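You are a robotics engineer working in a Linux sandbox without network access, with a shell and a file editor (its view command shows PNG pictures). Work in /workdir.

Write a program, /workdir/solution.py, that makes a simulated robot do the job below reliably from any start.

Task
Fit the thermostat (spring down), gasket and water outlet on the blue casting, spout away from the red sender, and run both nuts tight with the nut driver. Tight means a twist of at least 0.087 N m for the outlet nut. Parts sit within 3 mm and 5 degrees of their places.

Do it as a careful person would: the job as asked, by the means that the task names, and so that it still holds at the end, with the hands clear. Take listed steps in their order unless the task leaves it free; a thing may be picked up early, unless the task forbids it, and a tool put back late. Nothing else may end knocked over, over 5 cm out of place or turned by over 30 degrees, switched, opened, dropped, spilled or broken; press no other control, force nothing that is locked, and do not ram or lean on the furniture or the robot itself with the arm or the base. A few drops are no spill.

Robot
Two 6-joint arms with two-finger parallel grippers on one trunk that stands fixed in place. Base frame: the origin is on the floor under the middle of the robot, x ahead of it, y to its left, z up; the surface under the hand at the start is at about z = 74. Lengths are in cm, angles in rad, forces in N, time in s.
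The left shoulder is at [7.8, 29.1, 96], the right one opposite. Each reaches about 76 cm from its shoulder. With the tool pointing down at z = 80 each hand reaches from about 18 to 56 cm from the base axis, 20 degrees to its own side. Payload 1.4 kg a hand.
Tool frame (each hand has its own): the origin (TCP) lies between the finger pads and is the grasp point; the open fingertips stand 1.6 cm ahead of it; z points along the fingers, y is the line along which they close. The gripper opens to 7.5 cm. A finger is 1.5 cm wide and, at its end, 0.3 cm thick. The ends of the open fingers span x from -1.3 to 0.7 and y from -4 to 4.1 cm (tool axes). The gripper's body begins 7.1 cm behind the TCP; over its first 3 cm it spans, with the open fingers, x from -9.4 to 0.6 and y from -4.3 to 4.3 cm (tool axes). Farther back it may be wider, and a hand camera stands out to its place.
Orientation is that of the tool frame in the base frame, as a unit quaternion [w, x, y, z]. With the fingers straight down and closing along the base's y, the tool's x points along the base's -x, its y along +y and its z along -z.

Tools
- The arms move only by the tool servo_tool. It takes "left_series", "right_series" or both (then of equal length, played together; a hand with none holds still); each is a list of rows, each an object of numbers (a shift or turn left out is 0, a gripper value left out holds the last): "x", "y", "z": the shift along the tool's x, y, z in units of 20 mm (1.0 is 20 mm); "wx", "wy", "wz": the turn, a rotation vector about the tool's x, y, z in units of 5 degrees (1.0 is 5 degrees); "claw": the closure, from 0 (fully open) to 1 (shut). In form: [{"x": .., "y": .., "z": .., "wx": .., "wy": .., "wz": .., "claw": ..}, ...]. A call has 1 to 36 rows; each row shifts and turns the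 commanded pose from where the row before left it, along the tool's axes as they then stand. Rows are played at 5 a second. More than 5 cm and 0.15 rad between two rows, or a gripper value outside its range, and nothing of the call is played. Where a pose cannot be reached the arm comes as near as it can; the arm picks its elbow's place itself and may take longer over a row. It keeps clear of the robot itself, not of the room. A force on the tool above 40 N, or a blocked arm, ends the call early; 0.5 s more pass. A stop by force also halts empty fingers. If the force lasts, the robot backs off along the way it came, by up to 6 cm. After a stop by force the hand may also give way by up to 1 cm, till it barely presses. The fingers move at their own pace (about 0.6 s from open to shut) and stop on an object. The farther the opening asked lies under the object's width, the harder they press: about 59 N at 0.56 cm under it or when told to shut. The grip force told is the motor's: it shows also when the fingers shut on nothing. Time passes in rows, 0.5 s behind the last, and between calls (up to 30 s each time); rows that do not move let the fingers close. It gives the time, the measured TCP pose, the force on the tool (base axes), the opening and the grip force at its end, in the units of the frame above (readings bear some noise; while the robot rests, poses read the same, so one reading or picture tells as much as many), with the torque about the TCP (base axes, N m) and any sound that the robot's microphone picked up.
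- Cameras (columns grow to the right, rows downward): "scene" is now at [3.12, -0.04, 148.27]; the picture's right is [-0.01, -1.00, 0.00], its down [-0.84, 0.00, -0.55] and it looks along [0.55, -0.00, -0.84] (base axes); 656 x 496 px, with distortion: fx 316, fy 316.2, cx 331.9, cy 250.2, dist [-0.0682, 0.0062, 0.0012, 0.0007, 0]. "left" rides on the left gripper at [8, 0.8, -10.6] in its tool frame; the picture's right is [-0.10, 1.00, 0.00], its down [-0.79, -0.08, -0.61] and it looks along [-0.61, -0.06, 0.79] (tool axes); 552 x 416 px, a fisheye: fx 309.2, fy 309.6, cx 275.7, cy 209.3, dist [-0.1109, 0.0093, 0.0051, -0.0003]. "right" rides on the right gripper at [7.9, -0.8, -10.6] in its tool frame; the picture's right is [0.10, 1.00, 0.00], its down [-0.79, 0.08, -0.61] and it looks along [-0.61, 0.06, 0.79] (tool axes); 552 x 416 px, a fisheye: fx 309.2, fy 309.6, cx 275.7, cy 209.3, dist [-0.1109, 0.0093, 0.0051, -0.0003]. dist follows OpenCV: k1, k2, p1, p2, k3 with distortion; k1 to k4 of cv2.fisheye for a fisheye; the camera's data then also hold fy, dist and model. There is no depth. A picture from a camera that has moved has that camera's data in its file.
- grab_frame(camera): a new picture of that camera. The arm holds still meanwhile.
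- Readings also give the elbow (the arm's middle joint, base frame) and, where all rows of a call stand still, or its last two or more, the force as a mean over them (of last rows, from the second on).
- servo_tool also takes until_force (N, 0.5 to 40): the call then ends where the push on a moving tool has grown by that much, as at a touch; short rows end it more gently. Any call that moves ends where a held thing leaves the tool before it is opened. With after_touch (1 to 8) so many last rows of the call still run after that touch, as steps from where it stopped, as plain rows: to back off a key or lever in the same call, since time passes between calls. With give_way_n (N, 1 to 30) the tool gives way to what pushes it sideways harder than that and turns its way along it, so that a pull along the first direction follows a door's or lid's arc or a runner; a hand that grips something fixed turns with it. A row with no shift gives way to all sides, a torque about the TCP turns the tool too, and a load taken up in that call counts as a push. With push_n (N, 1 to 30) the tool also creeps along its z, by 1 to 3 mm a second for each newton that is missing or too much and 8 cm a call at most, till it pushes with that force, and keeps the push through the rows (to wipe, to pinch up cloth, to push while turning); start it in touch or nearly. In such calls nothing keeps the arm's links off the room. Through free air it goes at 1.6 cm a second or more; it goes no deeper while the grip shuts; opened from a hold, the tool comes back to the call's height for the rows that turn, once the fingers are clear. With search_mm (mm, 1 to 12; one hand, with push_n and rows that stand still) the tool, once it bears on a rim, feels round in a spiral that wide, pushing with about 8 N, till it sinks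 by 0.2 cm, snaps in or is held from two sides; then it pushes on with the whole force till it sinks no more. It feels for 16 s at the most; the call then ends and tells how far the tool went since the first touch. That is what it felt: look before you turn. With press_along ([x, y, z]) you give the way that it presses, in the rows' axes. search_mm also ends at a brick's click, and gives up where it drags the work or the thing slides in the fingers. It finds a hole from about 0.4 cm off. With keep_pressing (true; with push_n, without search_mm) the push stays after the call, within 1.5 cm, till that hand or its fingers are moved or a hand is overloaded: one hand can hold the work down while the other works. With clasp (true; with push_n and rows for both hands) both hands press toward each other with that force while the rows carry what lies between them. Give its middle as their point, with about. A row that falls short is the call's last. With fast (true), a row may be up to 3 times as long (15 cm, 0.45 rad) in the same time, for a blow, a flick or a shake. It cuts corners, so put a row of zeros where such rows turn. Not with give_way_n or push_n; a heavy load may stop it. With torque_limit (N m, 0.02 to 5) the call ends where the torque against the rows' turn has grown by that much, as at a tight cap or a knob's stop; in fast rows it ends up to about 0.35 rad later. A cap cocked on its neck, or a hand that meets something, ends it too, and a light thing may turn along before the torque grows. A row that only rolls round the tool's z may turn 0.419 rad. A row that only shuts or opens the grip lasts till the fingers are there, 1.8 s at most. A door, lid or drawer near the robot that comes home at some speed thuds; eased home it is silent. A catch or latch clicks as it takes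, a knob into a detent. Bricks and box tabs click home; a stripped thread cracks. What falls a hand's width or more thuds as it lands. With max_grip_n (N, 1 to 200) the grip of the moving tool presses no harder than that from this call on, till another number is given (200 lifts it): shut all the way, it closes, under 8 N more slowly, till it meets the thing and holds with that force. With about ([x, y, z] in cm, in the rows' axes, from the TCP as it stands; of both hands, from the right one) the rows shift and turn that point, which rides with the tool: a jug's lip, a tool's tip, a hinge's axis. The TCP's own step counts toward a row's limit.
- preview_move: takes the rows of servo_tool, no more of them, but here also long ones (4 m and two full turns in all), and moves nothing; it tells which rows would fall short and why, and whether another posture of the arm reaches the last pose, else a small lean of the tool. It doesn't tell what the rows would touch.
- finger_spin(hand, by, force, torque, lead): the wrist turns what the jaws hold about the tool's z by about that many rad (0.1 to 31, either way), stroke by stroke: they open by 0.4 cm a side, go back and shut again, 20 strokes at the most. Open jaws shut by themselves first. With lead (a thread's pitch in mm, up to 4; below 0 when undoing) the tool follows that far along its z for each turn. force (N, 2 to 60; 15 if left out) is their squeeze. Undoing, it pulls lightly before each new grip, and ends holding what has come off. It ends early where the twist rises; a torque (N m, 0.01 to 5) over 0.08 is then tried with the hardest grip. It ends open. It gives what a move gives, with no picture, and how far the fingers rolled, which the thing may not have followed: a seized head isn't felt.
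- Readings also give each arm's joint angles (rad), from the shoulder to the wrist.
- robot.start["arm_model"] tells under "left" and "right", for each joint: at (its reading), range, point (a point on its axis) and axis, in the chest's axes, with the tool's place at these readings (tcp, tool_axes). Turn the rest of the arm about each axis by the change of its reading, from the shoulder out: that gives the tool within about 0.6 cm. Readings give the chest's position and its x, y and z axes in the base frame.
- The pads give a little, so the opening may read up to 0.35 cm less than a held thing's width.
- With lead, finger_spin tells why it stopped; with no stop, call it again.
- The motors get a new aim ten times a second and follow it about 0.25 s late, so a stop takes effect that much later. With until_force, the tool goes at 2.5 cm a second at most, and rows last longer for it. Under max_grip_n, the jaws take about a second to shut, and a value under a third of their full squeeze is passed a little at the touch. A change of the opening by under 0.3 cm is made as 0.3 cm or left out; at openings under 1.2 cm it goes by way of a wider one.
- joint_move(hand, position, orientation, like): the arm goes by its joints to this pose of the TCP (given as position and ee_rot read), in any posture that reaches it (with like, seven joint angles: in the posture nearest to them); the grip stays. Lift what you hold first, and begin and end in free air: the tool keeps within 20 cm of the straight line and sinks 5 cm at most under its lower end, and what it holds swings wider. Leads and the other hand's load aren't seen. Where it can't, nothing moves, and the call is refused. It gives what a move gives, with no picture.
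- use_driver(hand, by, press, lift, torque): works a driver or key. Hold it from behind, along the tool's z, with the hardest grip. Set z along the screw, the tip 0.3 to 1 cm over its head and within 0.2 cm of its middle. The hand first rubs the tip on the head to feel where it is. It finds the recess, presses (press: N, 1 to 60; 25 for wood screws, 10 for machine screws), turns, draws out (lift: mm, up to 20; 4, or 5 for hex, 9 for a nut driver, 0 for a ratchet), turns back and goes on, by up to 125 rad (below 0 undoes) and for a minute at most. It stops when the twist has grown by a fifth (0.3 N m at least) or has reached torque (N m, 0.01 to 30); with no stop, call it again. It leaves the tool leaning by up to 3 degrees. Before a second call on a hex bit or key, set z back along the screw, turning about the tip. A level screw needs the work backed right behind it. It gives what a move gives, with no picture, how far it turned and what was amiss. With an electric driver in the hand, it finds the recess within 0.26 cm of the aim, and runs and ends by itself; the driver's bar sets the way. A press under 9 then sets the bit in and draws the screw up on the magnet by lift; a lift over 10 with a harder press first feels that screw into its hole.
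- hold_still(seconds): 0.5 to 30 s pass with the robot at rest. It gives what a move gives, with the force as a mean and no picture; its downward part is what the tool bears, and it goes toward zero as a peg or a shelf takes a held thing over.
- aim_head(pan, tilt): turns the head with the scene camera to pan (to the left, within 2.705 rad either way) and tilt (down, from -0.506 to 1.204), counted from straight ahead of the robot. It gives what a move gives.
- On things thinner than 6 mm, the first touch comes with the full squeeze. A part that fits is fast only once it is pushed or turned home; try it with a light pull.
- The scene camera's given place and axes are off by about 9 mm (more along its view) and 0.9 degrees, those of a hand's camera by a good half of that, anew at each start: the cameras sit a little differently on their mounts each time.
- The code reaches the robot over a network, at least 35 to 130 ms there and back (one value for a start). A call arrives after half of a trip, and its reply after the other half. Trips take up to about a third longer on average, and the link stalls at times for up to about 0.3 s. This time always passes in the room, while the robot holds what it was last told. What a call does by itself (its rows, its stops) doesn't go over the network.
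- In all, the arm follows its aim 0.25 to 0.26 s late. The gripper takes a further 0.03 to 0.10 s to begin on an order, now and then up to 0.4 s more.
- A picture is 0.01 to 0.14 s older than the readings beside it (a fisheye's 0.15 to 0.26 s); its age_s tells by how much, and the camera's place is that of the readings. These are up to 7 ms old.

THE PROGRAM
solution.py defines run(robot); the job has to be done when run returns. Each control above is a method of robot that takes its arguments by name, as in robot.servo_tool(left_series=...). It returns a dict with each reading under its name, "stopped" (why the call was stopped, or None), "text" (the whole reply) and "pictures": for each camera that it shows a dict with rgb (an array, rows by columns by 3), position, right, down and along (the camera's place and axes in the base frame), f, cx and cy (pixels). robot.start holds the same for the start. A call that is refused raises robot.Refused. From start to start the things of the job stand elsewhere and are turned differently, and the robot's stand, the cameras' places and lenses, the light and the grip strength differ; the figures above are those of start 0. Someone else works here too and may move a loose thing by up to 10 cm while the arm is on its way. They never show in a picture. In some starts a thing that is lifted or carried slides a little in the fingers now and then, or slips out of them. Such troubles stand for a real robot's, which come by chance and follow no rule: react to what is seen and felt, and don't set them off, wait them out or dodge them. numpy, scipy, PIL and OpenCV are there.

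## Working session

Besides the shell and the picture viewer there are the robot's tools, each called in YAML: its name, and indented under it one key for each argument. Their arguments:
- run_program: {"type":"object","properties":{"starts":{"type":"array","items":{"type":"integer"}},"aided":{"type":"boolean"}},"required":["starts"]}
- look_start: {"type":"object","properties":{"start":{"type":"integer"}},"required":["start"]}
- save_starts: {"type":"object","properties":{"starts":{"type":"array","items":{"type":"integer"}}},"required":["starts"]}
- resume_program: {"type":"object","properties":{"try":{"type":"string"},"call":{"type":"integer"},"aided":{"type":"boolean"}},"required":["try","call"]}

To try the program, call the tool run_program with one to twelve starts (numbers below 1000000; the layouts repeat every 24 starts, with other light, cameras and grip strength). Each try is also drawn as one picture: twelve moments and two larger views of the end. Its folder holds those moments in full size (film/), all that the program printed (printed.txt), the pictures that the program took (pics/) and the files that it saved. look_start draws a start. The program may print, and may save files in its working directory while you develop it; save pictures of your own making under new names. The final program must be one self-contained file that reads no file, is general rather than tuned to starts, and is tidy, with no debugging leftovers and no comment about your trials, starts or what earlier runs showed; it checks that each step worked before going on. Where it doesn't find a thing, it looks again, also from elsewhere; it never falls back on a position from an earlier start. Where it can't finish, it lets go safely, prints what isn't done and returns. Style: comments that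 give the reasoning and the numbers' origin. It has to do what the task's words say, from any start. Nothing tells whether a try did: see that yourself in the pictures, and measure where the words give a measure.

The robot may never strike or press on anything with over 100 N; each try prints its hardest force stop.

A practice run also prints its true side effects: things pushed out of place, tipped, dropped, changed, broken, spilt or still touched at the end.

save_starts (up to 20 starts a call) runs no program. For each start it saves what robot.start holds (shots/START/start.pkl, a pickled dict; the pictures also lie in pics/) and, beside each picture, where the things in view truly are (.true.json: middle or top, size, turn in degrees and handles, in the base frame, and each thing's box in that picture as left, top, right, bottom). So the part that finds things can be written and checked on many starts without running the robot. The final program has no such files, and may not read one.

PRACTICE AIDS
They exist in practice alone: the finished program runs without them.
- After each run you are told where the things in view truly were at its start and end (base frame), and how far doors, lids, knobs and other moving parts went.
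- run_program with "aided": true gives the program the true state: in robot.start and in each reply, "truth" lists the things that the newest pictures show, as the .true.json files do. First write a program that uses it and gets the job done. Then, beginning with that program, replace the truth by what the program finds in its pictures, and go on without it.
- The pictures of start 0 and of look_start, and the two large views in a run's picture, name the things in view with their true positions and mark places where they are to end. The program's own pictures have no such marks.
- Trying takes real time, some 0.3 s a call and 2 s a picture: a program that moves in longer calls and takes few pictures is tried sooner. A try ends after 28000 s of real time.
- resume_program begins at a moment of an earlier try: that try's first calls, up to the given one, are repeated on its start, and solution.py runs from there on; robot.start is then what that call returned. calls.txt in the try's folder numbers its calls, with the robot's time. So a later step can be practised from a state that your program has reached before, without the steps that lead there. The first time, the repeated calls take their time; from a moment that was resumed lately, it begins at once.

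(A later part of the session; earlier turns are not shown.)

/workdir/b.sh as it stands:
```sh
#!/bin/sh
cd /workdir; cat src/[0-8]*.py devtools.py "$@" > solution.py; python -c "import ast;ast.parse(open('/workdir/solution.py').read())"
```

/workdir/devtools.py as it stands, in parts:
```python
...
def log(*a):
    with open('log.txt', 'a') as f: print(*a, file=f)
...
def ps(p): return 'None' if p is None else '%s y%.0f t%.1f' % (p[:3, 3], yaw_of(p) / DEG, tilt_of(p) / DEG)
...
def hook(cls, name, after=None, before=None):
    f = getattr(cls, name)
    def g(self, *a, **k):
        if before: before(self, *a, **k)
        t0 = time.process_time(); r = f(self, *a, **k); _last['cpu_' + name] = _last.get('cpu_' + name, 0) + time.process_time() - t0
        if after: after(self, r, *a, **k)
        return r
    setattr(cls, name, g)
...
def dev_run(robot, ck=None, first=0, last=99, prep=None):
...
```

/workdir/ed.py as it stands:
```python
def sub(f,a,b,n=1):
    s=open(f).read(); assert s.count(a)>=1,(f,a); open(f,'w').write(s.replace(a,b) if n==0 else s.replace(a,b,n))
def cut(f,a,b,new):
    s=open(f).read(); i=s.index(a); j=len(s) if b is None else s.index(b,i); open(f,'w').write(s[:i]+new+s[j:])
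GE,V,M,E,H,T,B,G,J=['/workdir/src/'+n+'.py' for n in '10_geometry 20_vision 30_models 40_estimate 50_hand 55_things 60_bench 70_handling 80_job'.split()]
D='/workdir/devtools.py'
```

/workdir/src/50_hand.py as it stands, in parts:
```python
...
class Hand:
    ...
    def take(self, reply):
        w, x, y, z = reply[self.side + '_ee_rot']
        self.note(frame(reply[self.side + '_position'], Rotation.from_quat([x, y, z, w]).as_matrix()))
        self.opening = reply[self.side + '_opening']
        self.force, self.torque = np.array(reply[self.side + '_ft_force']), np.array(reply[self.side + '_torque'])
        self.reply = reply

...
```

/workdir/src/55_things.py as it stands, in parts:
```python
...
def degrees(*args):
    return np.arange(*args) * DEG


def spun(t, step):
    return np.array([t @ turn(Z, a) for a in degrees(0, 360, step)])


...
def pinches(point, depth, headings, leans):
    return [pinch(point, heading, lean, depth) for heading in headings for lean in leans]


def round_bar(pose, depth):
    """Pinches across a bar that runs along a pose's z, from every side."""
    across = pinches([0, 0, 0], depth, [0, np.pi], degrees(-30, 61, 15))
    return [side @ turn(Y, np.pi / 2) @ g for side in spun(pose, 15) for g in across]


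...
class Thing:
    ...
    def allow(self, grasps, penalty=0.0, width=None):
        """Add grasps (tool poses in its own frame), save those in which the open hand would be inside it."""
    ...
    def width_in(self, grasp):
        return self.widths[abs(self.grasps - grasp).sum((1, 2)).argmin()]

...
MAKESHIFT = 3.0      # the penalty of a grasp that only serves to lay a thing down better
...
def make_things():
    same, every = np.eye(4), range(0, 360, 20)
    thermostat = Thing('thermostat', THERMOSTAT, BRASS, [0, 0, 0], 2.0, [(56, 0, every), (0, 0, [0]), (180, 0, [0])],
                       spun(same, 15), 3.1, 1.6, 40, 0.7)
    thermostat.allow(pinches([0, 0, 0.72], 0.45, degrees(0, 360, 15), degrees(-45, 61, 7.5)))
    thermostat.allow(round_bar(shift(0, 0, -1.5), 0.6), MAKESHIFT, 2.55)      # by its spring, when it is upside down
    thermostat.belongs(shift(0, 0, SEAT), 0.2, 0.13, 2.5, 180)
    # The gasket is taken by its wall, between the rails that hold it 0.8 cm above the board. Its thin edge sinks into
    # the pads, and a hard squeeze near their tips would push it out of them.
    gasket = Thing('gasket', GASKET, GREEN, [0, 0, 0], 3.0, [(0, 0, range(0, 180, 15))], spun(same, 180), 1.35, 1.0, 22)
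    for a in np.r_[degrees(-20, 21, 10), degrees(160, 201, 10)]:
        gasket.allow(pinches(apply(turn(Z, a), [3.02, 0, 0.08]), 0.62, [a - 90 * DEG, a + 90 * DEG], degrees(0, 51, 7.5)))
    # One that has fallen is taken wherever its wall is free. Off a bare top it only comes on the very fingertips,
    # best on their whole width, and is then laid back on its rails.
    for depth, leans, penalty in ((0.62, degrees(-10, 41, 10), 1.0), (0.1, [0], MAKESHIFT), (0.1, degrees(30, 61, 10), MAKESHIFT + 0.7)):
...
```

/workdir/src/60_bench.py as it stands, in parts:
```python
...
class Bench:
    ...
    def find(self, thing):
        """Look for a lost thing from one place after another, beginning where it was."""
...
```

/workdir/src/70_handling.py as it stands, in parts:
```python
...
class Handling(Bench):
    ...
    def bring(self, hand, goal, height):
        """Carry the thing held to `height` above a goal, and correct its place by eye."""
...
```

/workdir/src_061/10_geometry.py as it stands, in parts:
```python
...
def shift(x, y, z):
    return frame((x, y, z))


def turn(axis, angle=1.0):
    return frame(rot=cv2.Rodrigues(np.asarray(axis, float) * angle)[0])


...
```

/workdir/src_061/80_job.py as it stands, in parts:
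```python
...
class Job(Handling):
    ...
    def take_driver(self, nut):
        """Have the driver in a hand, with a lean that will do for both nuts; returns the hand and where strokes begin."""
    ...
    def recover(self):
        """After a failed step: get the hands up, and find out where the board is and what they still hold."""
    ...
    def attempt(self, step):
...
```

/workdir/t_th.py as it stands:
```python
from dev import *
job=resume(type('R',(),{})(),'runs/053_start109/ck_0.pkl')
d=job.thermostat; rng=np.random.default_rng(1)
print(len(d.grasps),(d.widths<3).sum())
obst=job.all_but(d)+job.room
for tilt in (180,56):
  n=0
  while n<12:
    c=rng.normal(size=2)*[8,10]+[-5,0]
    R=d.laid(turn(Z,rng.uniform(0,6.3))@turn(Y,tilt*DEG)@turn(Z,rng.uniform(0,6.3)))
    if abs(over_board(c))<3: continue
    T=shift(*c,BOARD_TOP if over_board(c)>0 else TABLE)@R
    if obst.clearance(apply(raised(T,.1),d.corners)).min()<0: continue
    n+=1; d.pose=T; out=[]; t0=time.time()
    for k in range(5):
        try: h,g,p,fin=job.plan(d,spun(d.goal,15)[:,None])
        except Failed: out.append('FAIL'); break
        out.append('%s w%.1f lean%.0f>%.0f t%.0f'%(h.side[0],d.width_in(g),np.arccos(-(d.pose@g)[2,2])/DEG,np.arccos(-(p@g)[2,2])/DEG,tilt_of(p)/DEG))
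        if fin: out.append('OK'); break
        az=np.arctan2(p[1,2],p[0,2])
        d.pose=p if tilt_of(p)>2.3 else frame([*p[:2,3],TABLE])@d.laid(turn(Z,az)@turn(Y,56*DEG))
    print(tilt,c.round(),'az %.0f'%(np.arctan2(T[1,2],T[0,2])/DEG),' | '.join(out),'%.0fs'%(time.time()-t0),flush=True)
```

```bash
cd /workdir && cat > e1.py <<'E'
from ed import *
sub(T,'''    thermostat.allow(round_bar(shift(0, 0, -1.5), 0.6), MAKESHIFT, 2.55)      # by its spring, when it is upside down
''','''    # Upside down it can only be taken by its spring.
    thermostat.allow(turn(X, np.pi) @ pinches([0, 0, 1.6], 0.8, degrees(0, 360, 15), degrees(-45, 61, 7.5)), MAKESHIFT, 2.55)
''')
E
python e1.py; python t_th.py | head -13
```

```text
720 360
180 [-27. -19.] az -165 r w2.5 lean38>38 t180 | r w2.5 lean52>41 t86 | r w3.1 lean46>30 t0 | OK 6s
180 [-15.  -7.] az 94 l w2.5 lean52>44 t86 | l w3.1 lean28>38 t0 | OK 3s
180 [-18.   3.] az 174 l w2.5 lean23>23 t180 | l w2.5 lean52>41 t86 | l w3.1 lean46>30 t0 | OK 6s
180 [ 9. -1.] az 26 r w2.5 lean45>45 t180 | r w2.5 lean52>44 t86 | r w3.1 lean28>38 t0 | OK 6s
180 [ 15. -10.] az 73 r w2.5 lean45>45 t180 | l w2.5 lean0>0 t180 | r w2.5 lean52>44 t86 | r w3.1 lean28>38 t0 | OK 10s
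180 [-14.  15.] az 48 l w2.5 lean52>41 t86 | l w3.1 lean46>30 t0 | OK 3s
180 [ -3. -12.] az 145 r w2.5 lean8>8 t180 | l w2.5 lean52>44 t86 | l w3.1 lean28>38 t0 | OK 6s
180 [-14.   2.] az -8 l w2.5 lean53>41 t86 | l w3.1 lean46>30 t0 | OK 3s
180 [ -4. -16.] az -85 r w2.5 lean52>44 t86 | r w3.1 lean39>30 t0 | OK 3s
180 [-18.  11.] az 140 l w2.5 lean23>23 t180 | l w2.5 lean52>44 t86 | l w3.1 lean53>23 t0 | OK 6s
180 [-14.  18.] az -96 l w2.5 lean23>23 t180 | l w2.5 lean52>44 t86 | l w3.1 lean53>23 t0 | OK 6s
180 [ 10. -10.] az -81 r w2.5 lean38>38 t180 | l w2.5 lean52>44 t86 | l w3.1 lean28>38 t0 | OK 6sTraceback (most recent call last):
  File "/workdir/t_th.py", line 22, in <module>
    print(tilt,c.round(),'az %.0f'%(np.arctan2(T[1,2],T[0,2])/DEG),' | '.join(out),'%.0fs'%(time.time()-t0),flush=True)
    ~~~~~^^^^^^^^^^^^^^^^^^^^^^^^^^^^^^^^^^^^^^^^^^^^^^^^^^^^^^^^^^^^^^^^^^^^^^^^^^^^^^^^^^^^^^^^^^^^^^^^^^^^^^^^^^^^^^
BrokenPipeError: [Errno 32] Broken pipe
Exception ignored on flushing sys.stdout:
BrokenPipeError: [Errno 32] Broken pipe
```

```bash
cd /workdir && cat > xe2.py <<'E'
def run(robot):
    def closed(s, r, h, t, g):
        log('[%d]  closed' % s.robot.calls, t.name, h.side, 'open', h.opening, 'w', t.width_in(g), 'F', h.force, 'off', (h.pose - t.pose @ g)[:3, 3])
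    hook(Handling, 'close_on', closed)
    def prep(job):
        job.thermostat.pose = None
    dev_run(robot, '/workdir/runs/061_start109/ck_up.pkl', first=0, last=1, prep=prep)
E
./b.sh xe2.py
```

```text
(no output)
```

resume_program:
  try: "061_start109"
  call: 84
  aided: true

```text
start 109: the program ran to its end; ended at 367 s after 96 calls; force stops 0; side effects: none; picture: runs/063_start109/film.png
truly, at the start (base frame, cm): brass wax thermostat middle [37.0, 17.2, 75.8], turned 142.0 degrees; outlet gasket middle [56.0, 24.0, 76.4], turned -90.0 degrees; water outlet middle [56.4, -18.0, 79.2], turned -90.0 degrees; outlet nut middle [35.7, -16.5, 74.4], turned -121.0 degrees; outlet nut middle [37.5, -6.1, 74.4], turned -31.0 degrees; stubby nut driver middle [46.0, -27.0, 80.4], turned -90.0 degrees; water jacket casting middle [48.7, 3.0, 79.0], turned -90.0 degrees; thermostat parts board middle [54.5, 2.0, 76.2], turned -90.0 degrees
truly, at the end (base frame, cm): brass wax thermostat middle [49.4, 2.0, 80.1], turned 113.0 degrees; outlet gasket middle [56.0, 24.0, 76.4], turned -90.0 degrees; water outlet middle [56.4, -18.0, 79.2], turned -90.0 degrees; outlet nut middle [35.7, -16.5, 74.4], turned -121.0 degrees; outlet nut middle [37.5, -6.1, 74.4], turned -31.0 degrees; water jacket casting middle [48.7, 3.0, 79.0], turned -90.0 degrees; thermostat parts board middle [54.5, 2.0, 76.2], turned -90.0 degrees; stubby nut driver middle [46.0, -27.0, 80.4], turned -90.0 degrees; thermostat leaflet middle [81.0, 2.0, 87.3], turned -90.0 degrees
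DONE
```

```bash
cd /workdir && grep -v "TEXT\|look jump" runs/063_start109/log.txt | head -70 | cut -c1-200
```

```text
== 0 fitting the thermostat call 84 t=0 real 1
[84]  FIND thermostat
[86]  spot thermostat [-16.92   2.28  -5.93] y-131 t179.8  true [-16.9   2.4  -5.2] y150 t180
[88]  spot thermostat [-16.92   2.28  -5.88] y-147 t179.8  true [-16.9   2.4  -5.2] y150 t180
[88]  plan thermostat left pen 3.0 lean 15 q [-55.  48.  -1. -38.  11. -47.] -> [-37.  51.  -8. -36. -12.  50.] STOP [-16.     0.    -5.94] y0 t180.0
[90]  spot thermostat [-17.04   2.33  -5.82] y131 t179.7  true [-16.9   2.4  -5.2] y150 t180
[90]  plan thermostat left pen 3.0 lean 15 q [-55.  47.  -0. -39.  11. -48.] -> [-37.  51.  -8. -35. -12.  50.] STOP [-16.     0.    -5.94] y0 t180.0
[98]  closed thermostat left open 2.49 w 2.55 F [ 0.3 -1.4  0.2] off [ 0.06 -0.03  0.02]
[100]   held [-16.99   2.39  -1.47] y-20 t179.3 m 0.86 0.87 dg [-0.04  0.13 -0.12] F [-0.2 -0.1 -3.2]  true [-17.    2.4  -0.9] y150 t180
[100]  pick thermostat True 2.49
[102]   held [-16.05   0.11  -2.92] y-48 t178.8 m 0.88 0.90 dg [ 0.    0.   -0.02] F [ 0.6 -0.6 -0.4]  true [-16.    0.   -2.5] y-90 t178
[104]   held [-16.07   0.05  -4.78] y-8 t179.3 m 0.89 0.90 dg [ 0.    0.   -0.01] F [-1.1  0.6  1.2]  true [-15.9   0.   -4.3] y-90 t179
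[111]  spot thermostat [-16.03  -0.13  -5.51] y158 t179.3  true [-15.9  -0.1  -5.2] y-90 t180
[111]  plan thermostat left pen 3.0 lean 52 q [ -40.   25.   56. -133.  -19.  -15.] -> [-66.  69. -27. -17.  32. -47.] STOP [-15.43   0.99  -4.33] y60 t86.0
[113]  spot thermostat [-15.94  -0.16  -5.85] y80 t179.0  true [-15.9  -0.1  -5.2] y-90 t180
[113]  plan thermostat left pen 3.0 lean 53 q [ -38.   27.   56. -135.  -24.  -19.] -> [-66.  69. -27. -17.  33. -47.] STOP [-15.43   0.99  -4.33] y60 t86.0
[121]  closed thermostat left open 2.44 w 2.55 F [ 0.2  0.5 -0.6] off [-0.01  0.06  0.04]
[123]   held [-16.05  -0.04  -1.32] y-21 t179.7 m 0.84 0.82 dg [-0.03 -0.02 -0.01] F [ 0.5  0.3 -4.6]  true [-15.9  -0.1  -0.7] y-90 t180
[123]  pick thermostat True 2.44
[125]   held [-15.57   0.89  -3.44] y60 t87.0 m 0.93 0.92 dg [-0.03 -0.02  0.  ] F [-1.   2.3  1.4]  true [-15.8   0.3  -3.7] y-118 t87
[132]  spot thermostat [-16.07   1.6   -4.71] y51 t56.6  true [-16.3   1.1  -5.1] y-121 t57
[132]  plan thermostat left pen 0.0 lean 39 q [-23.  38.  29. -82. -37.  44.] -> [-34.  41.  -4. -69.   2.   3.] goal
[135]  spot thermostat [-16.08   1.65  -4.69] y52 t57.0  true [-16.3   1.1  -5.1] y-121 t57
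[135]  plan thermostat left pen 0.0 lean 40 q [-22.  38.  29. -83. -38.  44.] -> [-34.  41.  -4. -69.   1.   2.] goal
[143]  closed thermostat left open 2.86 w 3.1 F [ 1.5 -0.7  1. ] off [0.03 0.07 0.05]
[145]   held [-16.25   1.74  -0.19] y52 t56.6 m 0.91 0.91 dg [-0.05  0.07  0.11] F [-0.6  0.5 -2.7]  true [-16.5   1.2  -0.7] y-121 t57
[145]  pick thermostat True 2.86
[147]   held [-0.45 -0.12  5.12] y15 t0.9 m 0.90 0.90 dg [ 0.03 -0.02 -0.01] F [ 1.4 -0.3  1.6]  true [-0.5 -0.2  4.4] y-155 t1
[149]   held [-0.26 -0.05  3.11] y15 t0.5 m 0.89 0.89 dg [ 0.   -0.01 -0.  ] F [-2.8  2.4 -0.1]  true [-0.2 -0.1  2.4] y-155 t0
[153]   held [-0.32 -0.05  0.67] y15 t0.5 m 0.82 0.83 dg [-0.01  0.01 -0.  ] F [-3.3  2.6  0.3]  true [-0.3 -0.1  0. ] y-155 t0
[157]  rubbed 0.4 7.5 [-0.17 -0.04 -0.26] y15 t0.2
[158]   held [-0.08 -0.17 -0.02] y15 t0.8 m 0.92 0.93 dg [ 0.01 -0.03  0.05] F [-0.9  1.7  8.4]  true [-0.1 -0.2 -0.7] y-155 t1
[160]   held [-0.22  0.01  0.3 ] y15 t0.7 m 0.90 0.91 dg [-0.02  0.   -0.  ] F [ 5.4 -3.6 -1.4]  true [-0.2  0.  -0.4] y-155 t1
[162]   held [-0.21  0.02  0.41] y15 t0.7 m 0.94 0.93 dg [-0.  0. -0.] F [ 5.6 -3.5 -2.6]  true [-0.2  0.  -0.3] y-155 t0
[166]  rubbed 0.5599999999999999 7.5 [-0.18  0.09 -0.33] y15 t0.4
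[167]   held [-0.08 -0.08 -0.  ] y15 t0.8 m 0.81 0.85 dg [0.01 0.   0.04] F [ 2.8 -2.   8.6]  true [-0.1 -0.1 -0.7] y-157 t2
[169]   held [-0.23  0.05  0.26] y15 t0.9 m 0.87 0.87 dg [-0.02  0.01 -0.02] F [ 1.4 -0.7 -3.5]  true [-0.3  0.1 -0.4] y-157 t2
[171]   held [-0.24  0.02  0.52] y15 t0.9 m 0.90 0.91 dg [-0.02  0.02  0.  ] F [ 5.1 -3.3 -1.1]  true [-0.2  0.  -0.2] y-157 t1
[175]  rubbed 0.7200000000000001 7.5 [-0.14  0.13 -0.41] y16 t0.4
[176]   held [-0.05 -0.03 -0.17] y16 t0.2 m 0.87 0.93 dg [ 0.01 -0.01  0.04] F [-2.5  1.2  5.1]  true [-0.1  0.  -0.9] y-157 t0
[180]  check thermostat [-0.05 -0.03 -0.16] y16 t0.2 m 0.91  true [-0.1  0.  -0.9] y-157 t0
real 486 cpu 36 {'cpu_costs': 11, 'cpu_travel': 1, 'cpu_look': 11, 'cpu_spot': 2, 'cpu_find': 2, 'cpu_plan': 14, 'cpu_close_on': 0, 'cpu_lift': 0, 'cpu_pick': 4, 'cpu_rub': 0}
```

```bash
cd /workdir && for n in nut gasket thermostat outlet "nut driver"; do echo "$n: $(cat runs/0[3-6]*/log.txt | grep "pick $n True" | awk '{print $NF}' | sort -n | awk '{a[NR]=$1} END {print NR, a[1], a[2], a[3], a[int(NR*.05)+1], a[int(NR/2)], a[NR]}')"; done
```

```text
nut: 99 0.88 0.89 0.9 0.9 0.91 1.06
gasket: 118 1.1 1.11 1.12 1.13 1.23 1.35
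thermostat: 86 2.44 2.49 2.49 2.83 2.92 2.99
outlet: 77 2.86 2.95 2.97 5.03 5.08 5.15
nut driver: 51 2.61 2.66 2.67 2.67 2.71 3.1
```

```bash
cd /workdir && cat > xe2.py <<'E'
def run(robot):
    def prep(job):
        for thing, goal in ((job.outlet, job.outlet.goal), (job.nuts[0], job.nuts[0].goal)):
            hand, goal = job.take(thing, spun(goal, 360 if thing is job.outlet else 30)[:, None])
            job.bring(hand, goal, 4)
            hand.puzzled = 3
            job.recover()
            log('PUT BACK', thing.name, ps(thing.last))
            job.find(thing)
        hand, start = job.take_driver(job.nuts[0])
        job.bring(hand, start, 5)
        hand.puzzled = 3
        job.recover()
        log('PUT BACK', ps(job.driver.last))
        job.find(job.driver)
    dev_run(robot, '/workdir/runs/053_start109/ck_2.pkl', first=7, last=8, prep=prep)
E
./b.sh xe2.py
```

```text
(no output)
```

resume_program:
  try: "053_start109"
  call: 78
  aided: true

```text
start 109: the program ran to its end; ended at 191 s after 13 calls; force stops 0; side effects: th outlet is still touched; picture: runs/064_start109/film.png
truly, at the start (base frame, cm): brass wax thermostat middle [37.0, 17.2, 75.8], turned 142.0 degrees; outlet gasket middle [56.0, 24.0, 76.4], turned -90.0 degrees; water outlet middle [56.4, -18.0, 79.2], turned -90.0 degrees; outlet nut middle [35.7, -16.5, 74.4], turned -121.0 degrees; outlet nut middle [37.5, -6.1, 74.4], turned -31.0 degrees; stubby nut driver middle [46.0, -27.0, 80.4], turned -90.0 degrees; water jacket casting middle [48.7, 3.0, 79.0], turned -90.0 degrees; thermostat parts board middle [54.5, 2.0, 76.2], turned -90.0 degrees
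truly, at the end (base frame, cm): brass wax thermostat middle [49.6, 2.0, 80.1], turned 121.0 degrees; outlet gasket middle [49.5, 1.9, 81.1], turned -90.0 degrees; water outlet middle [59.3, -16.1, 79.4], turned -70.0 degrees; outlet nut middle [35.7, -16.5, 74.4], turned -121.0 degrees; outlet nut middle [37.5, -6.1, 74.4], turned -31.0 degrees; stubby nut driver middle [46.0, -27.0, 80.4], turned -90.0 degrees; thermostat parts board middle [54.5, 2.0, 76.2], turned -90.0 degrees; water jacket casting middle [48.7, 3.0, 79.0], turned -90.0 degrees; thermostat leaflet middle [81.0, 2.0, 87.3], turned -90.0 degrees
FAILED  Failed('the right arm was stopped: stopped in row 9 (right hand): the held thing left the tool; the commanded pose is now the measured one')
```

```bash
cd /workdir && grep -v "TEXT\|look jump" runs/064_start109/log.txt | head -70 | cut -c1-200
```

```text
[78]  plan outlet right pen 0.0 lean 30 q [ 13.  45.   0. -74.   4.   7.] -> [ 38.  48. -19. -56.  -9. -15.] goal
[81]  spot outlet [  5.52 -20.06  -5.48] y0 t0.1  true [  6.9 -20.   -1.8] y0 t0
[81]  plan outlet right pen 0.0 lean 30 q [ 13.  46.  -1. -73.   4.   7.] -> [ 38.  48. -20. -56.  -9. -15.] goal
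[90] STOPPED stopped in row 9 (right hand): the held thing left the tool; the commanded pose is now the measured one
  FAIL the right arm was stopped: stopped in row 9 (right hand): the held thing left the tool; the commanded pose is now the measured one
Traceback (most recent call last):
  File "solution.py", line 2182, in dev_run
    if prep: prep(job)
             ~~~~^^^^^
  File "solution.py", line 2196, in prep
    hand, goal = job.take(thing, spun(goal, 360 if thing is job.outlet else 30)[:, None])
                 ~~~~~~~~^^^^^^^^^^^^^^^^^^^^^^^^^^^^^^^^^^^^^^^^^^^^^^^^^^^^^^^^^^^^^^^^
  File "solution.py", line 1550, in take
    if not self.pick(hand, thing, grasp):
           ~~~~~~~~~^^^^^^^^^^^^^^^^^^^^
  File "solution.py", line 2116, in g
    t0 = time.process_time(); r = f(self, *a, **k); _last['cpu_' + name] = _last.get('cpu_' + name, 0) + time.process_time() - t0
                                  ~^^^^^^^^^^^^^^^
  File "solution.py", line 1590, in pick
    self.lift(hand, 0.3 if thing in self.nuts and thing.in_place() else 4.5)
    ~~~~~~~~~^^^^^^^^^^^^^^^^^^^^^^^^^^^^^^^^^^^^^^^^^^^^^^^^^^^^^^^^^^^^^^^
  File "solution.py", line 2116, in g
    t0 = time.process_time(); r = f(self, *a, **k); _last['cpu_' + name] = _last.get('cpu_' + name, 0) + time.process_time() - t0
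                                  ~^^^^^^^^^^^^^^^
  File "solution.py", line 1631, in lift
    hand.rise(height - (hand.load - start)[2, 3])
    ~~~~~~~~~^^^^^^^^^^^^^^^^^^^^^^^^^^^^^^^^^^^^
  File "solution.py", line 959, in rise
    self.line(target, 4)
    ~~~~~~~~~^^^^^^^^^^^
  File "solution.py", line 949, in line
    self.play([blend(start, end, s) for s in eased(n)] + [end], opening)
    ~~~~~~~~~^^^^^^^^^^^^^^^^^^^^^^^^^^^^^^^^^^^^^^^^^^^^^^^^^^^^^^^^^^^
  File "solution.py", line 903, in play
    raise Failed(f'the {self.side} arm was stopped: {stopped}')
<run_path>.Failed: the right arm was stopped: stopped in row 9 (right hand): the held thing left the tool; the commanded pose is now the measured one

real 59 cpu 4 {'cpu_costs': 0, 'cpu_plan': 0, 'cpu_travel': 0, 'cpu_look': 1, 'cpu_spot': 1}
```

```bash
cd /workdir && cat > xe2.py <<'E'
def run(robot):
    def prep(job):
        def one(thing):
            if thing is job.driver: hand, goal = job.take_driver(job.nuts[0])
            else: hand, goal = job.take(thing, spun(thing.goal, 360 if thing is job.outlet else 30)[:, None])
            job.bring(hand, goal, 5)
            hand.puzzled = 3
            job.recover()
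            log('PUT BACK', thing.name, ps(thing.last))
            job.find(thing)
        for t in (job.outlet, job.nuts[0], job.driver): job.attempt(lambda: one(t))
    dev_run(robot, '/workdir/runs/053_start109/ck_2.pkl', first=7, last=8, prep=prep)
E
./b.sh xe2.py
```

```text
(no output)
```

resume_program:
  try: "053_start109"
  call: 78
  aided: true

```text
start 109: the program ran to its end; ended at 486 s after 165 calls; force stops 0; side effects: none; picture: runs/065_start109/film.png
truly, at the start (base frame, cm): brass wax thermostat middle [37.0, 17.2, 75.8], turned 142.0 degrees; outlet gasket middle [56.0, 24.0, 76.4], turned -90.0 degrees; water outlet middle [56.4, -18.0, 79.2], turned -90.0 degrees; outlet nut middle [35.7, -16.5, 74.4], turned -121.0 degrees; outlet nut middle [37.5, -6.1, 74.4], turned -31.0 degrees; stubby nut driver middle [46.0, -27.0, 80.4], turned -90.0 degrees; water jacket casting middle [48.7, 3.0, 79.0], turned -90.0 degrees; thermostat parts board middle [54.5, 2.0, 76.2], turned -90.0 degrees
truly, at the end (base frame, cm): brass wax thermostat middle [49.6, 2.0, 80.1], turned 121.0 degrees; outlet gasket middle [49.5, 1.9, 81.1], turned -90.0 degrees; water outlet middle [55.6, -18.3, 79.2], turned -93.0 degrees; outlet nut middle [35.7, -16.5, 74.4], turned -121.0 degrees; outlet nut middle [37.1, -5.8, 74.4], turned -35.0 degrees; stubby nut driver middle [46.1, -27.0, 80.4], turned 179.0 degrees; water jacket casting middle [48.7, 3.0, 79.0], turned -90.0 degrees; thermostat parts board middle [54.5, 2.0, 76.2], turned -90.0 degrees
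DONE
```

```bash
cd /workdir && grep -v "TEXT\|look jump" runs/065_start109/log.txt | head -90 | cut -c1-200
```

```text
[78]  plan outlet right pen 0.0 lean 30 q [ 13.  45.   0. -74.   4.   7.] -> [ 38.  48. -19. -56.  -9. -15.] goal
[81]  spot outlet [  5.54 -20.06  -5.49] y0 t0.1  true [  6.9 -20.   -1.8] y0 t0
[81]  plan outlet right pen 0.0 lean 30 q [ 13.  46.  -1. -73.   4.   7.] -> [ 38.  48. -20. -56.  -9. -15.] goal
[91]   held [  5.51 -20.05  -1.25] y-0 t0.4 m 0.80 0.80 dg [ 0.01 -0.02  0.13] F [-0.8  0.1 -4. ]  true [  6.9 -20.    2.5] y0 t0
[91]  pick outlet True 5.04
[93]   held [-0.17 -0.08  6.68] y1 t1.1 m 0.76 0.77 0.76 dg [-0.01 -0.01  0.01] F [ 2.1  2.  -0.8]  true [ 1.2 -0.1 10.5] y0 t1
[95]   held [-0.16 -0.06  5.21] y-1 t1.2 m 0.76 0.75 0.75 dg [-0.03 -0.01 -0.01] F [ 1.3  1.3 -0.3]  true [ 1.2 -0.1  9. ] y-2 t1
PUT BACK outlet [  4.55 -20.12  -5.37] y-2 t2.1
[114]  FIND outlet
[116]  spot outlet [  4.75 -20.23  -5.49] y-3 t0.2  true [  6.1 -20.3  -1.8] y-2 t0
[118]  spot outlet [  4.75 -20.22  -5.5 ] y-3 t0.2  true [  6.1 -20.3  -1.8] y-2 t0
[118]  plan nut left pen 0.0 lean 24 q [-49.  46.   3. -73.  -7. -17.] -> [-29.  40.  -7. -58.  -1.  -2.] goal
[121]  spot nut [-12.03  -8.11  -6.56] y-5 t0.1  true [-12.   -8.1  -6.6] y58 t0
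[121]  plan nut left pen 0.0 lean 24 q [-49.  46.   3. -73.  -7. -16.] -> [-29.  39.  -7. -58.  -1.  -2.] goal
[131]   held [-12.25  -8.23  -2.26] y-6 t0.5 m 0.90 0.90 dg [ 0.06 -0.07  0.13] F [ 0.1 -0.6 -2.6]  true [-12.3  -8.2  -2.2] y54 t0
[131]  pick nut True 0.92
[133]   held [-0.01  4.58  9.05] y30 t0.5 m 0.76 0.77 0.77 dg [0.01 0.01 0.01] F [-5.9  3.7 -0.9]  true [-0.1  4.5  9.2] y89 t1
[135]   held [-0.03  4.68  6.97] y30 t0.2 m 0.83 0.86 dg [-0.01  0.   -0.  ] F [ 0.7 -0.4  1.7]  true [-0.1  4.7  7.1] y90 t0
PUT BACK nut [-12.32  -7.77  -6.41] y-5 t0.2
[155]  FIND nut
[158]  spot nut [-12.43  -7.82  -6.56] y-1 t0.0  true [-12.4  -7.8  -6.6] y54 t0
[160]  spot nut [-12.41  -7.83  -6.56] y-2 t0.0  true [-12.4  -7.8  -6.6] y54 t0
[160]  plan nut driver right pen 0.0 lean 50 q [   5.   18.   48. -114.   -2.   -2.] -> [ 33.  45. -22. -61.  35.  36.] goal
[162]  spot nut driver [ -3.62 -28.98  -5.48] y-8 t0.4  true [ -3.5 -29.   -0.6] y0 t0
[162]  plan nut driver right pen 0.0 lean 50 q [   8.   18.   47. -112.  -12.  -10.] -> [ 32.  45. -21. -61.  34.  36.] goal
[173]  lifted [ -3.08 -28.86  -0.96] y-16 t1.5 F [ 0.1 -1.2 -4.6]
[174]   held [ -3.14 -28.92  -0.95] y-16 t0.8 m 0.96 0.95 dg [-0.09 -0.04  0.09] F [ 0.1 -1.2 -4.6]  true [ -3.2 -29.    3.9] y-13 t1
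[174]  pick nut driver True 2.68
[176]   held [-0.05  4.16  9.02] y79 t0.8 m 0.91 0.92 dg [-0.02 -0.    0.  ] F [4.9 2.6 1.4]  true [-0.1  4.2 13.8] y81 t0
[178]   held [0.12 4.37 7.41] y79 t0.3 m 0.85 0.87 dg [0.01 0.   0.  ] F [-4.7 -2.8 -1.2]  true [ 0.1  4.4 12.2] y81 t0
PUT BACK nut driver [ -1.88 -28.68  -2.4 ] y-13 t4.2
[193]  FIND nut driver
[195]  spot nut driver [  1.18 -28.39  -3.87] y-71 t90.6  true [  5.9 -26.8  -4.1] y-102 t90
[197]  spot nut driver [  1.21 -28.29  -3.91] y-72 t91.2  true [  5.9 -26.8  -4.1] y-102 t90
== 7 putting the nut driver back call 197 t=384 real 563
[197]  plan nut driver right pen 4.1 lean 32 q [  0.  54. -14. -62.  21.  10.] -> [ 36.  43.   9. -47.  33.  67.] STOP [-16.   -12.    -5.36] y15 t90.0
[199]  spot nut driver [  1.22 -28.52  -3.9 ] y-71 t90.9  true [  5.9 -26.8  -4.1] y-102 t90
[199]  plan nut driver right pen 3.6 lean 29 q [  5.  50.  -7. -69.   7.  13.] -> [ 38.  32.  27. -70.  27.  64.] STOP [-16.   -12.    -5.36] y15 t90.0
[204]  lifted [  1.21 -28.47   0.56] y-71 t90.9 F [-1.7 -1.2 -3.1]
[205]   held [  1.3  -28.5    0.42] y-71 t90.8 m 0.83 0.83 dg [0.02 0.02 0.03] F [-1.7 -1.2 -3.1]  true [  6.  -26.9   0.3] y94 t90
[205]  pick nut driver True 3.08
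[207]   held [-15.97 -12.51  -2.17] y15 t90.8 m 0.75 0.74 0.73 dg [0.04 0.02 0.01] F [-0.6 -0.3  1.9]  true [-17.2  -7.6  -2.4] y-103 t90
[209]   held [-15.74 -12.22  -4.18] y15 t90.8 m 0.77 0.77 0.77 dg [-0.  0. -0.] F [-2.1 -2.   0.2]  true [-16.9  -7.3  -4.5] y-94 t90
[216]  spot nut driver [-15.82 -11.96  -5.36] y16 t90.5  true [-17.1  -7.1  -5.6] y15 t90
[216]  plan nut driver right pen 2.0 lean 30 q [ 59.  64. -20. -20. -22.  43.] -> [   6.   13.   57. -129.   -5.   -3.] goal
[218]  spot nut driver [-15.83 -11.76  -5.37] y16 t90.3  true [-17.1  -7.1  -5.6] y15 t90
[218]  plan nut driver right pen 2.0 lean 30 q [ 59.  64. -21. -19. -21.  44.] -> [   6.   13.   57. -128.   -6.   -3.] goal
[226]  lifted [-15.65 -11.7   -0.88] y16 t90.3 F [-0.5 -0.5 -2.4]
[227]   held [-15.55 -11.51  -0.97] y17 t90.4 m 0.87 0.87 dg [ 0.05 -0.09  0.14] F [-0.5 -0.5 -2.4]  true [-16.8  -6.8  -1.2] y54 t90
[227]  pick nut driver True 3.08
[229]   held [ -3.45 -29.    -0.02] y-90 t13.9 m 0.78 0.78 dg [ 0.   -0.01  0.01] F [0.1 1.1 2.5]  true [ -4.5 -28.9   4.7] y-90 t15
[231]   held [ -3.25 -29.08  -1.69] y-90 t14.7 m 0.76 0.76 0.76 dg [-0.01 -0.01  0.  ] F [0.2 1.  3.5]  true [ -4.4 -29.    3. ] y-90 t15
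[237]   held [ -3.65 -29.    -4.05] y-89 t0.5 m 0.75 0.74 0.75 dg [-0.01 -0.   -0.01] F [-0.1 -0.9  3.8]  true [ -3.5 -29.    0.8] y-90 t0
[237]  hook_in True
[239]   held [ -3.5  -28.99  -5.48] y-90 t0.2 m 0.71 0.72 0.70 dg [-0.02 -0.02 -0.  ] F [-9.  -1.4 11.6]  true [ -3.4 -29.   -0.6] y-90 t0
[243]  check nut driver [ -3.51 -29.02  -5.49] y-89 t0.3 m 0.96  true [ -3.4 -29.   -0.6] y-90 t0
real 848 cpu 51 {'cpu_costs': 5, 'cpu_plan': 10, 'cpu_travel': 2, 'cpu_look': 14, 'cpu_spot': 7, 'cpu_lift': 0, 'cpu_pick': 6, 'cpu_find': 8, 'cpu_hook_in': 4}
```

```bash
cd /workdir && ./b.sh x.py && cat x.py
```

```text
def run(robot):
    dev_run(robot)
```

run_program:
  starts: [112,113,114,115,116,117,118,119,120,121,122,123]

```text
start 112: the program ran to its end; ended at 1166 s after 401 calls; force stops 0; side effects: none; picture: runs/066_start112/film.png
truly, at the start (base frame, cm): brass wax thermostat middle [35.0, 0.3, 75.8], turned -89.0 degrees; outlet gasket middle [56.0, 19.0, 76.4], turned -90.0 degrees; water outlet middle [62.5, -10.4, 79.2], turned -81.0 degrees; outlet nut middle [37.7, -19.1, 74.4], turned -133.0 degrees; outlet nut middle [44.6, -16.0, 75.9], turned 104.0 degrees; stubby nut driver middle [46.0, -32.0, 80.4], turned -90.0 degrees; water jacket casting middle [48.6, -2.0, 79.0], turned -90.0 degrees; thermostat parts board middle [54.5, -3.0, 76.2], turned -90.0 degrees
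truly, at the end (base frame, cm): brass wax thermostat middle [49.6, -3.0, 80.1], turned -111.0 degrees; outlet gasket middle [49.5, -2.9, 81.1], turned -91.0 degrees; water outlet middle [50.8, -3.0, 84.9], turned -90.0 degrees; outlet nut middle [49.5, 1.6, 82.3], turned -134.0 degrees; outlet nut middle [49.5, -7.6, 82.3], turned 36.0 degrees; stubby nut driver middle [46.0, -32.0, 80.4], turned -87.0 degrees
DONE

start 113: the program ran to its end; ended at 1190 s after 440 calls; force stops 0; side effects: none; picture: runs/066_start113/film.png
truly, at the start (base frame, cm): brass wax thermostat middle [46.9, 21.3, 77.3], turned 104.0 degrees; outlet gasket middle [56.0, 19.0, 76.4], turned -90.0 degrees; water outlet middle [57.8, -23.3, 79.2], turned 144.0 degrees; outlet nut middle [36.0, -24.3, 74.4], turned 104.0 degrees; outlet nut middle [38.6, -2.9, 74.4], turned -25.0 degrees; stubby nut driver middle [46.0, -32.0, 80.4], turned -90.0 degrees; water jacket casting middle [48.6, -2.0, 79.0], turned -90.0 degrees; thermostat parts board middle [54.5, -3.0, 76.2], turned -90.0 degrees
truly, at the end (base frame, cm): outlet gasket middle [49.4, -3.0, 81.1], turned -90.0 degrees; water outlet middle [50.8, -3.0, 84.9], turned -90.0 degrees; outlet nut middle [49.5, -7.6, 82.3], turned 35.0 degrees; outlet nut middle [49.5, 1.6, 82.3], turned -85.0 degrees; stubby nut driver middle [46.0, -32.0, 80.4], turned -86.0 degrees
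Trying again, since the nut driver has slid in the fingers.
DONE

start 114: the program ran to its end; ended at 1121 s after 403 calls; force stops 0; side effects: none; picture: runs/066_start114/film.png
truly, at the start (base frame, cm): brass wax thermostat middle [35.9, -10.9, 75.9], turned -135.0 degrees; outlet gasket middle [56.0, 24.0, 76.4], turned -90.0 degrees; water outlet middle [61.8, -0.4, 79.2], turned -72.0 degrees; outlet nut middle [44.0, -17.4, 75.9], turned 82.0 degrees; outlet nut middle [42.7, -21.2, 75.9], turned 94.0 degrees; stubby nut driver middle [46.0, -27.0, 80.4], turned -90.0 degrees
truly, at the end (base frame, cm): outlet gasket middle [49.5, 2.0, 81.1], turned -90.0 degrees; water outlet middle [50.9, 1.9, 84.9], turned -90.0 degrees; outlet nut middle [49.5, 6.6, 82.3], turned 105.0 degrees; outlet nut middle [49.5, -2.6, 82.3], turned 96.0 degrees; stubby nut driver middle [46.0, -27.0, 80.4], turned -88.0 degrees
DONE

start 115: the program ran to its end; ended at 1484 s after 587 calls; force stops 0; side effects: none; picture: runs/066_start115/film.png
truly, at the start (base frame, cm): brass wax thermostat middle [35.1, 11.0, 75.8], turned 113.0 degrees; outlet gasket middle [56.0, 29.0, 76.4], turned -90.0 degrees; water outlet middle [56.5, -15.7, 79.2], turned 40.0 degrees; outlet nut middle [38.4, 22.6, 74.4], turned -70.0 degrees; outlet nut middle [46.2, -16.5, 75.9], turned -25.0 degrees; water jacket casting middle [48.7, 8.0, 79.0], turned -90.0 degrees; stubby nut driver middle [46.0, -22.0, 80.4], turned -90.0 degrees; thermostat parts board middle [54.5, 7.0, 76.2], turned -90.0 degrees
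truly, at the end (base frame, cm): outlet gasket middle [49.5, 7.0, 81.1], turned -91.0 degrees; water outlet middle [50.8, 7.0, 84.9], turned -91.0 degrees; outlet nut middle [49.5, 2.4, 82.3], turned 20.0 degrees; stubby nut driver middle [46.0, -22.0, 80.4], turned 106.0 degrees
Trying again, since the left arm was stopped: stopped in row 17 (left hand): the held thing left the tool; the commanded pose is now the measured one.
Trying again, since the nut driver has slid in the fingers.
Trying again, since the right arm was stopped: stopped in row 6 (right hand): the held thing left the tool; the commanded pose is now the measured one.
DONE

start 116: the program ran to its end; ended at 1223 s after 443 calls; force stops 0; side effects: none; picture: runs/066_start116/film.png
truly, at the start (base frame, cm): brass wax thermostat middle [36.6, 10.5, 75.8], turned 115.0 degrees; outlet gasket middle [56.0, 19.0, 76.4], turned -90.0 degrees; water outlet middle [53.6, -19.7, 79.2], turned 73.0 degrees; outlet nut middle [44.7, -14.3, 75.9], turned -132.0 degrees; outlet nut middle [39.0, -1.2, 74.5], turned 91.0 degrees; stubby nut driver middle [46.0, -32.0, 80.4], turned -90.0 degrees; water jacket casting middle [48.6, -2.0, 79.0], turned -90.0 degrees; thermostat parts board middle [54.5, -3.0, 76.2], turned -90.0 degrees
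truly, at the end (base frame, cm): outlet gasket middle [49.5, -2.9, 81.1], turned -90.0 degrees; water outlet middle [50.8, -3.0, 84.9], turned -90.0 degrees; outlet nut middle [49.5, -7.6, 82.3], turned -144.0 degrees; outlet nut middle [49.5, 1.6, 82.3], turned 46.0 degrees; stubby nut driver middle [46.0, -32.0, 80.4], turned -96.0 degrees
DONE

start 117: the program ran to its end; ended at 1267 s after 471 calls; force stops 0; side effects: none; picture: runs/066_start117/film.png
truly, at the start (base frame, cm): brass wax thermostat middle [35.1, 2.9, 75.8], turned 165.0 degrees; outlet gasket middle [56.0, 24.0, 76.4], turned -90.0 degrees; water outlet middle [61.1, -14.3, 79.2], turned -105.0 degrees; outlet nut middle [36.0, 10.2, 74.4], turned -161.0 degrees; outlet nut middle [39.0, 12.8, 74.5], turned 90.0 degrees; stubby nut driver middle [46.0, -27.0, 80.4], turned -90.0 degrees; water jacket casting middle [48.7, 3.0, 79.0], turned -90.0 degrees; thermostat parts board middle [54.5, 2.0, 76.2], turned -90.0 degrees
truly, at the end (base frame, cm): outlet gasket middle [49.5, 2.0, 81.1], turned -90.0 degrees; water outlet middle [50.8, 2.0, 84.9], turned -90.0 degrees; outlet nut middle [49.5, 6.6, 82.3], turned 132.0 degrees; outlet nut middle [49.5, -2.6, 82.3], turned 107.0 degrees; stubby nut driver middle [46.0, -27.0, 80.4], turned -145.0 degrees
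DONE

start 118: the program ran to its end; ended at 1086 s after 385 calls; force stops 0; side effects: none; picture: runs/066_start118/film.png
truly, at the start (base frame, cm): brass wax thermostat middle [37.1, -0.6, 75.8], turned 88.0 degrees; outlet gasket middle [56.0, 14.0, 76.4], turned -90.0 degrees; water outlet middle [62.9, -23.3, 79.2], turned -21.0 degrees; outlet nut middle [35.3, -6.5, 74.4], turned 98.0 degrees; outlet nut middle [40.9, -9.8, 75.9], turned -136.0 degrees; water jacket casting middle [48.6, -7.0, 79.0], turned -90.0 degrees; stubby nut driver middle [46.0, -37.0, 80.4], turned -90.0 degrees; thermostat parts board middle [54.5, -8.0, 76.2], turned -90.0 degrees
truly, at the end (base frame, cm): outlet gasket middle [49.5, -8.0, 81.1], turned -90.0 degrees; water outlet middle [50.8, -8.0, 84.9], turned -90.0 degrees; outlet nut middle [49.5, -3.4, 82.3], turned 95.0 degrees; outlet nut middle [49.5, -12.6, 82.3], turned -154.0 degrees; stubby nut driver middle [46.0, -37.0, 80.4], turned -97.0 degrees
DONE

start 119: the program ran to its end; ended at 1220 s after 452 calls; force stops 0; side effects: none; picture: runs/066_start119/film.png
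truly, at the start (base frame, cm): brass wax thermostat middle [41.4, 20.6, 77.4], turned -113.0 degrees; outlet gasket middle [56.0, 24.0, 76.4], turned -90.0 degrees; water outlet middle [58.0, -17.7, 79.2], turned 127.0 degrees; outlet nut middle [39.6, 0.3, 75.9], turned 37.0 degrees; outlet nut middle [38.7, -3.5, 74.4], turned -23.0 degrees; stubby nut driver middle [46.0, -27.0, 80.4], turned -90.0 degrees; water jacket casting middle [48.7, 3.0, 79.0], turned -90.0 degrees; thermostat parts board middle [54.5, 2.0, 76.2], turned -90.0 degrees
truly, at the end (base frame, cm): outlet gasket middle [49.5, 2.0, 81.1], turned -90.0 degrees; water outlet middle [50.9, 2.0, 84.9], turned -90.0 degrees; outlet nut middle [49.5, -2.6, 82.3], turned -36.0 degrees; outlet nut middle [49.5, 6.6, 82.3], turned 48.0 degrees; stubby nut driver middle [46.0, -27.0, 80.4], turned -149.0 degrees
Trying again, since the nut driver has slid in the fingers.
DONE

start 120: the program ran to its end; ended at 1115 s after 391 calls; force stops 0; side effects: none; picture: runs/066_start120/film.png
truly, at the start (base frame, cm): brass wax thermostat middle [42.0, 14.5, 75.8], turned -161.0 degrees; outlet gasket middle [61.0, 34.0, 76.4], turned -90.0 degrees; water outlet middle [61.4, -8.0, 79.2], turned -90.0 degrees; outlet nut middle [42.5, -4.1, 74.4], turned -63.0 degrees; outlet nut middle [46.8, -15.0, 75.9], turned 66.0 degrees; stubby nut driver middle [51.0, -17.0, 80.4], turned -90.0 degrees
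truly, at the end (base frame, cm): outlet gasket middle [54.5, 12.0, 81.1], turned -91.0 degrees; water outlet middle [55.8, 12.1, 84.9], turned -90.0 degrees; outlet nut middle [54.5, 16.6, 82.3], turned -72.0 degrees; outlet nut middle [54.5, 7.4, 82.3], turned 47.0 degrees; stubby nut driver middle [51.1, -17.0, 80.4], turned -77.0 degrees
DONE

start 121: the program ran to its end; ended at 1246 s after 451 calls; force stops 0; side effects: none; picture: runs/066_start121/film.png
truly, at the start (base frame, cm): brass wax thermostat middle [35.1, -0.3, 75.9], turned -2.0 degrees; outlet gasket middle [56.0, 24.0, 76.4], turned -90.0 degrees; water outlet middle [62.8, 5.7, 79.2], turned -14.0 degrees; outlet nut middle [37.5, -21.1, 74.4], turned -41.0 degrees; outlet nut middle [40.3, -24.9, 75.9], turned -156.0 degrees; stubby nut driver middle [46.0, -27.0, 80.4], turned -90.0 degrees; water jacket casting middle [48.7, 3.0, 79.0], turned -90.0 degrees; thermostat parts board middle [54.5, 2.0, 76.2], turned -90.0 degrees
truly, at the end (base frame, cm): outlet gasket middle [49.4, 2.0, 81.1], turned -91.0 degrees; water outlet middle [50.8, 2.0, 84.9], turned -91.0 degrees; outlet nut middle [49.5, 6.6, 82.3], turned -40.0 degrees; outlet nut middle [49.4, -2.6, 82.3], turned -102.0 degrees; stubby nut driver middle [46.0, -27.0, 80.4], turned 156.0 degrees
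DONE

start 122: the program ran to its end; ended at 1154 s after 407 calls; force stops 0; side effects: none; picture: runs/066_start122/film.png
truly, at the start (base frame, cm): brass wax thermostat middle [35.2, -0.1, 75.8], turned 169.0 degrees; outlet gasket middle [56.0, 24.0, 76.4], turned -90.0 degrees; water outlet middle [59.9, -16.4, 79.2], turned -99.0 degrees; outlet nut middle [37.6, 5.0, 74.4], turned 54.0 degrees; outlet nut middle [40.8, -15.0, 75.9], turned 28.0 degrees; water jacket casting middle [48.7, 3.0, 79.0], turned -90.0 degrees; stubby nut driver middle [46.0, -27.0, 80.4], turned -90.0 degrees; thermostat parts board middle [54.5, 2.0, 76.2], turned -90.0 degrees
truly, at the end (base frame, cm): outlet gasket middle [49.6, 2.0, 81.1], turned -91.0 degrees; water outlet middle [50.8, 2.0, 84.9], turned -90.0 degrees; outlet nut middle [49.5, 6.6, 82.3], turned 19.0 degrees; outlet nut middle [49.4, -2.6, 82.3], turned 37.0 degrees; stubby nut driver middle [46.0, -27.0, 80.4], turned -146.0 degrees
DONE

start 123: the program ran to its end; ended at 1209 s after 441 calls; force stops 0; side effects: none; picture: runs/066_start123/film.png
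truly, at the start (base frame, cm): brass wax thermostat middle [38.2, 24.3, 75.8], turned 94.0 degrees; outlet gasket middle [56.0, 24.0, 76.4], turned -90.0 degrees; water outlet middle [56.6, -20.7, 79.2], turned 71.0 degrees; outlet nut middle [37.7, 8.0, 74.4], turned -149.0 degrees; outlet nut middle [38.2, 5.3, 74.4], turned -157.0 degrees; water jacket casting middle [48.7, 3.0, 79.0], turned -90.0 degrees; stubby nut driver middle [46.0, -27.0, 80.4], turned -90.0 degrees; thermostat parts board middle [54.5, 2.0, 76.2], turned -90.0 degrees
truly, at the end (base frame, cm): outlet gasket middle [49.6, 2.1, 81.1], turned -91.0 degrees; water outlet middle [50.9, 2.1, 84.9], turned -90.0 degrees; outlet nut middle [49.6, 6.6, 82.3], turned 165.0 degrees; outlet nut middle [49.5, -2.6, 82.3], turned -134.0 degrees; stubby nut driver middle [46.1, -27.0, 80.4], turned -80.0 degrees
DONE
```

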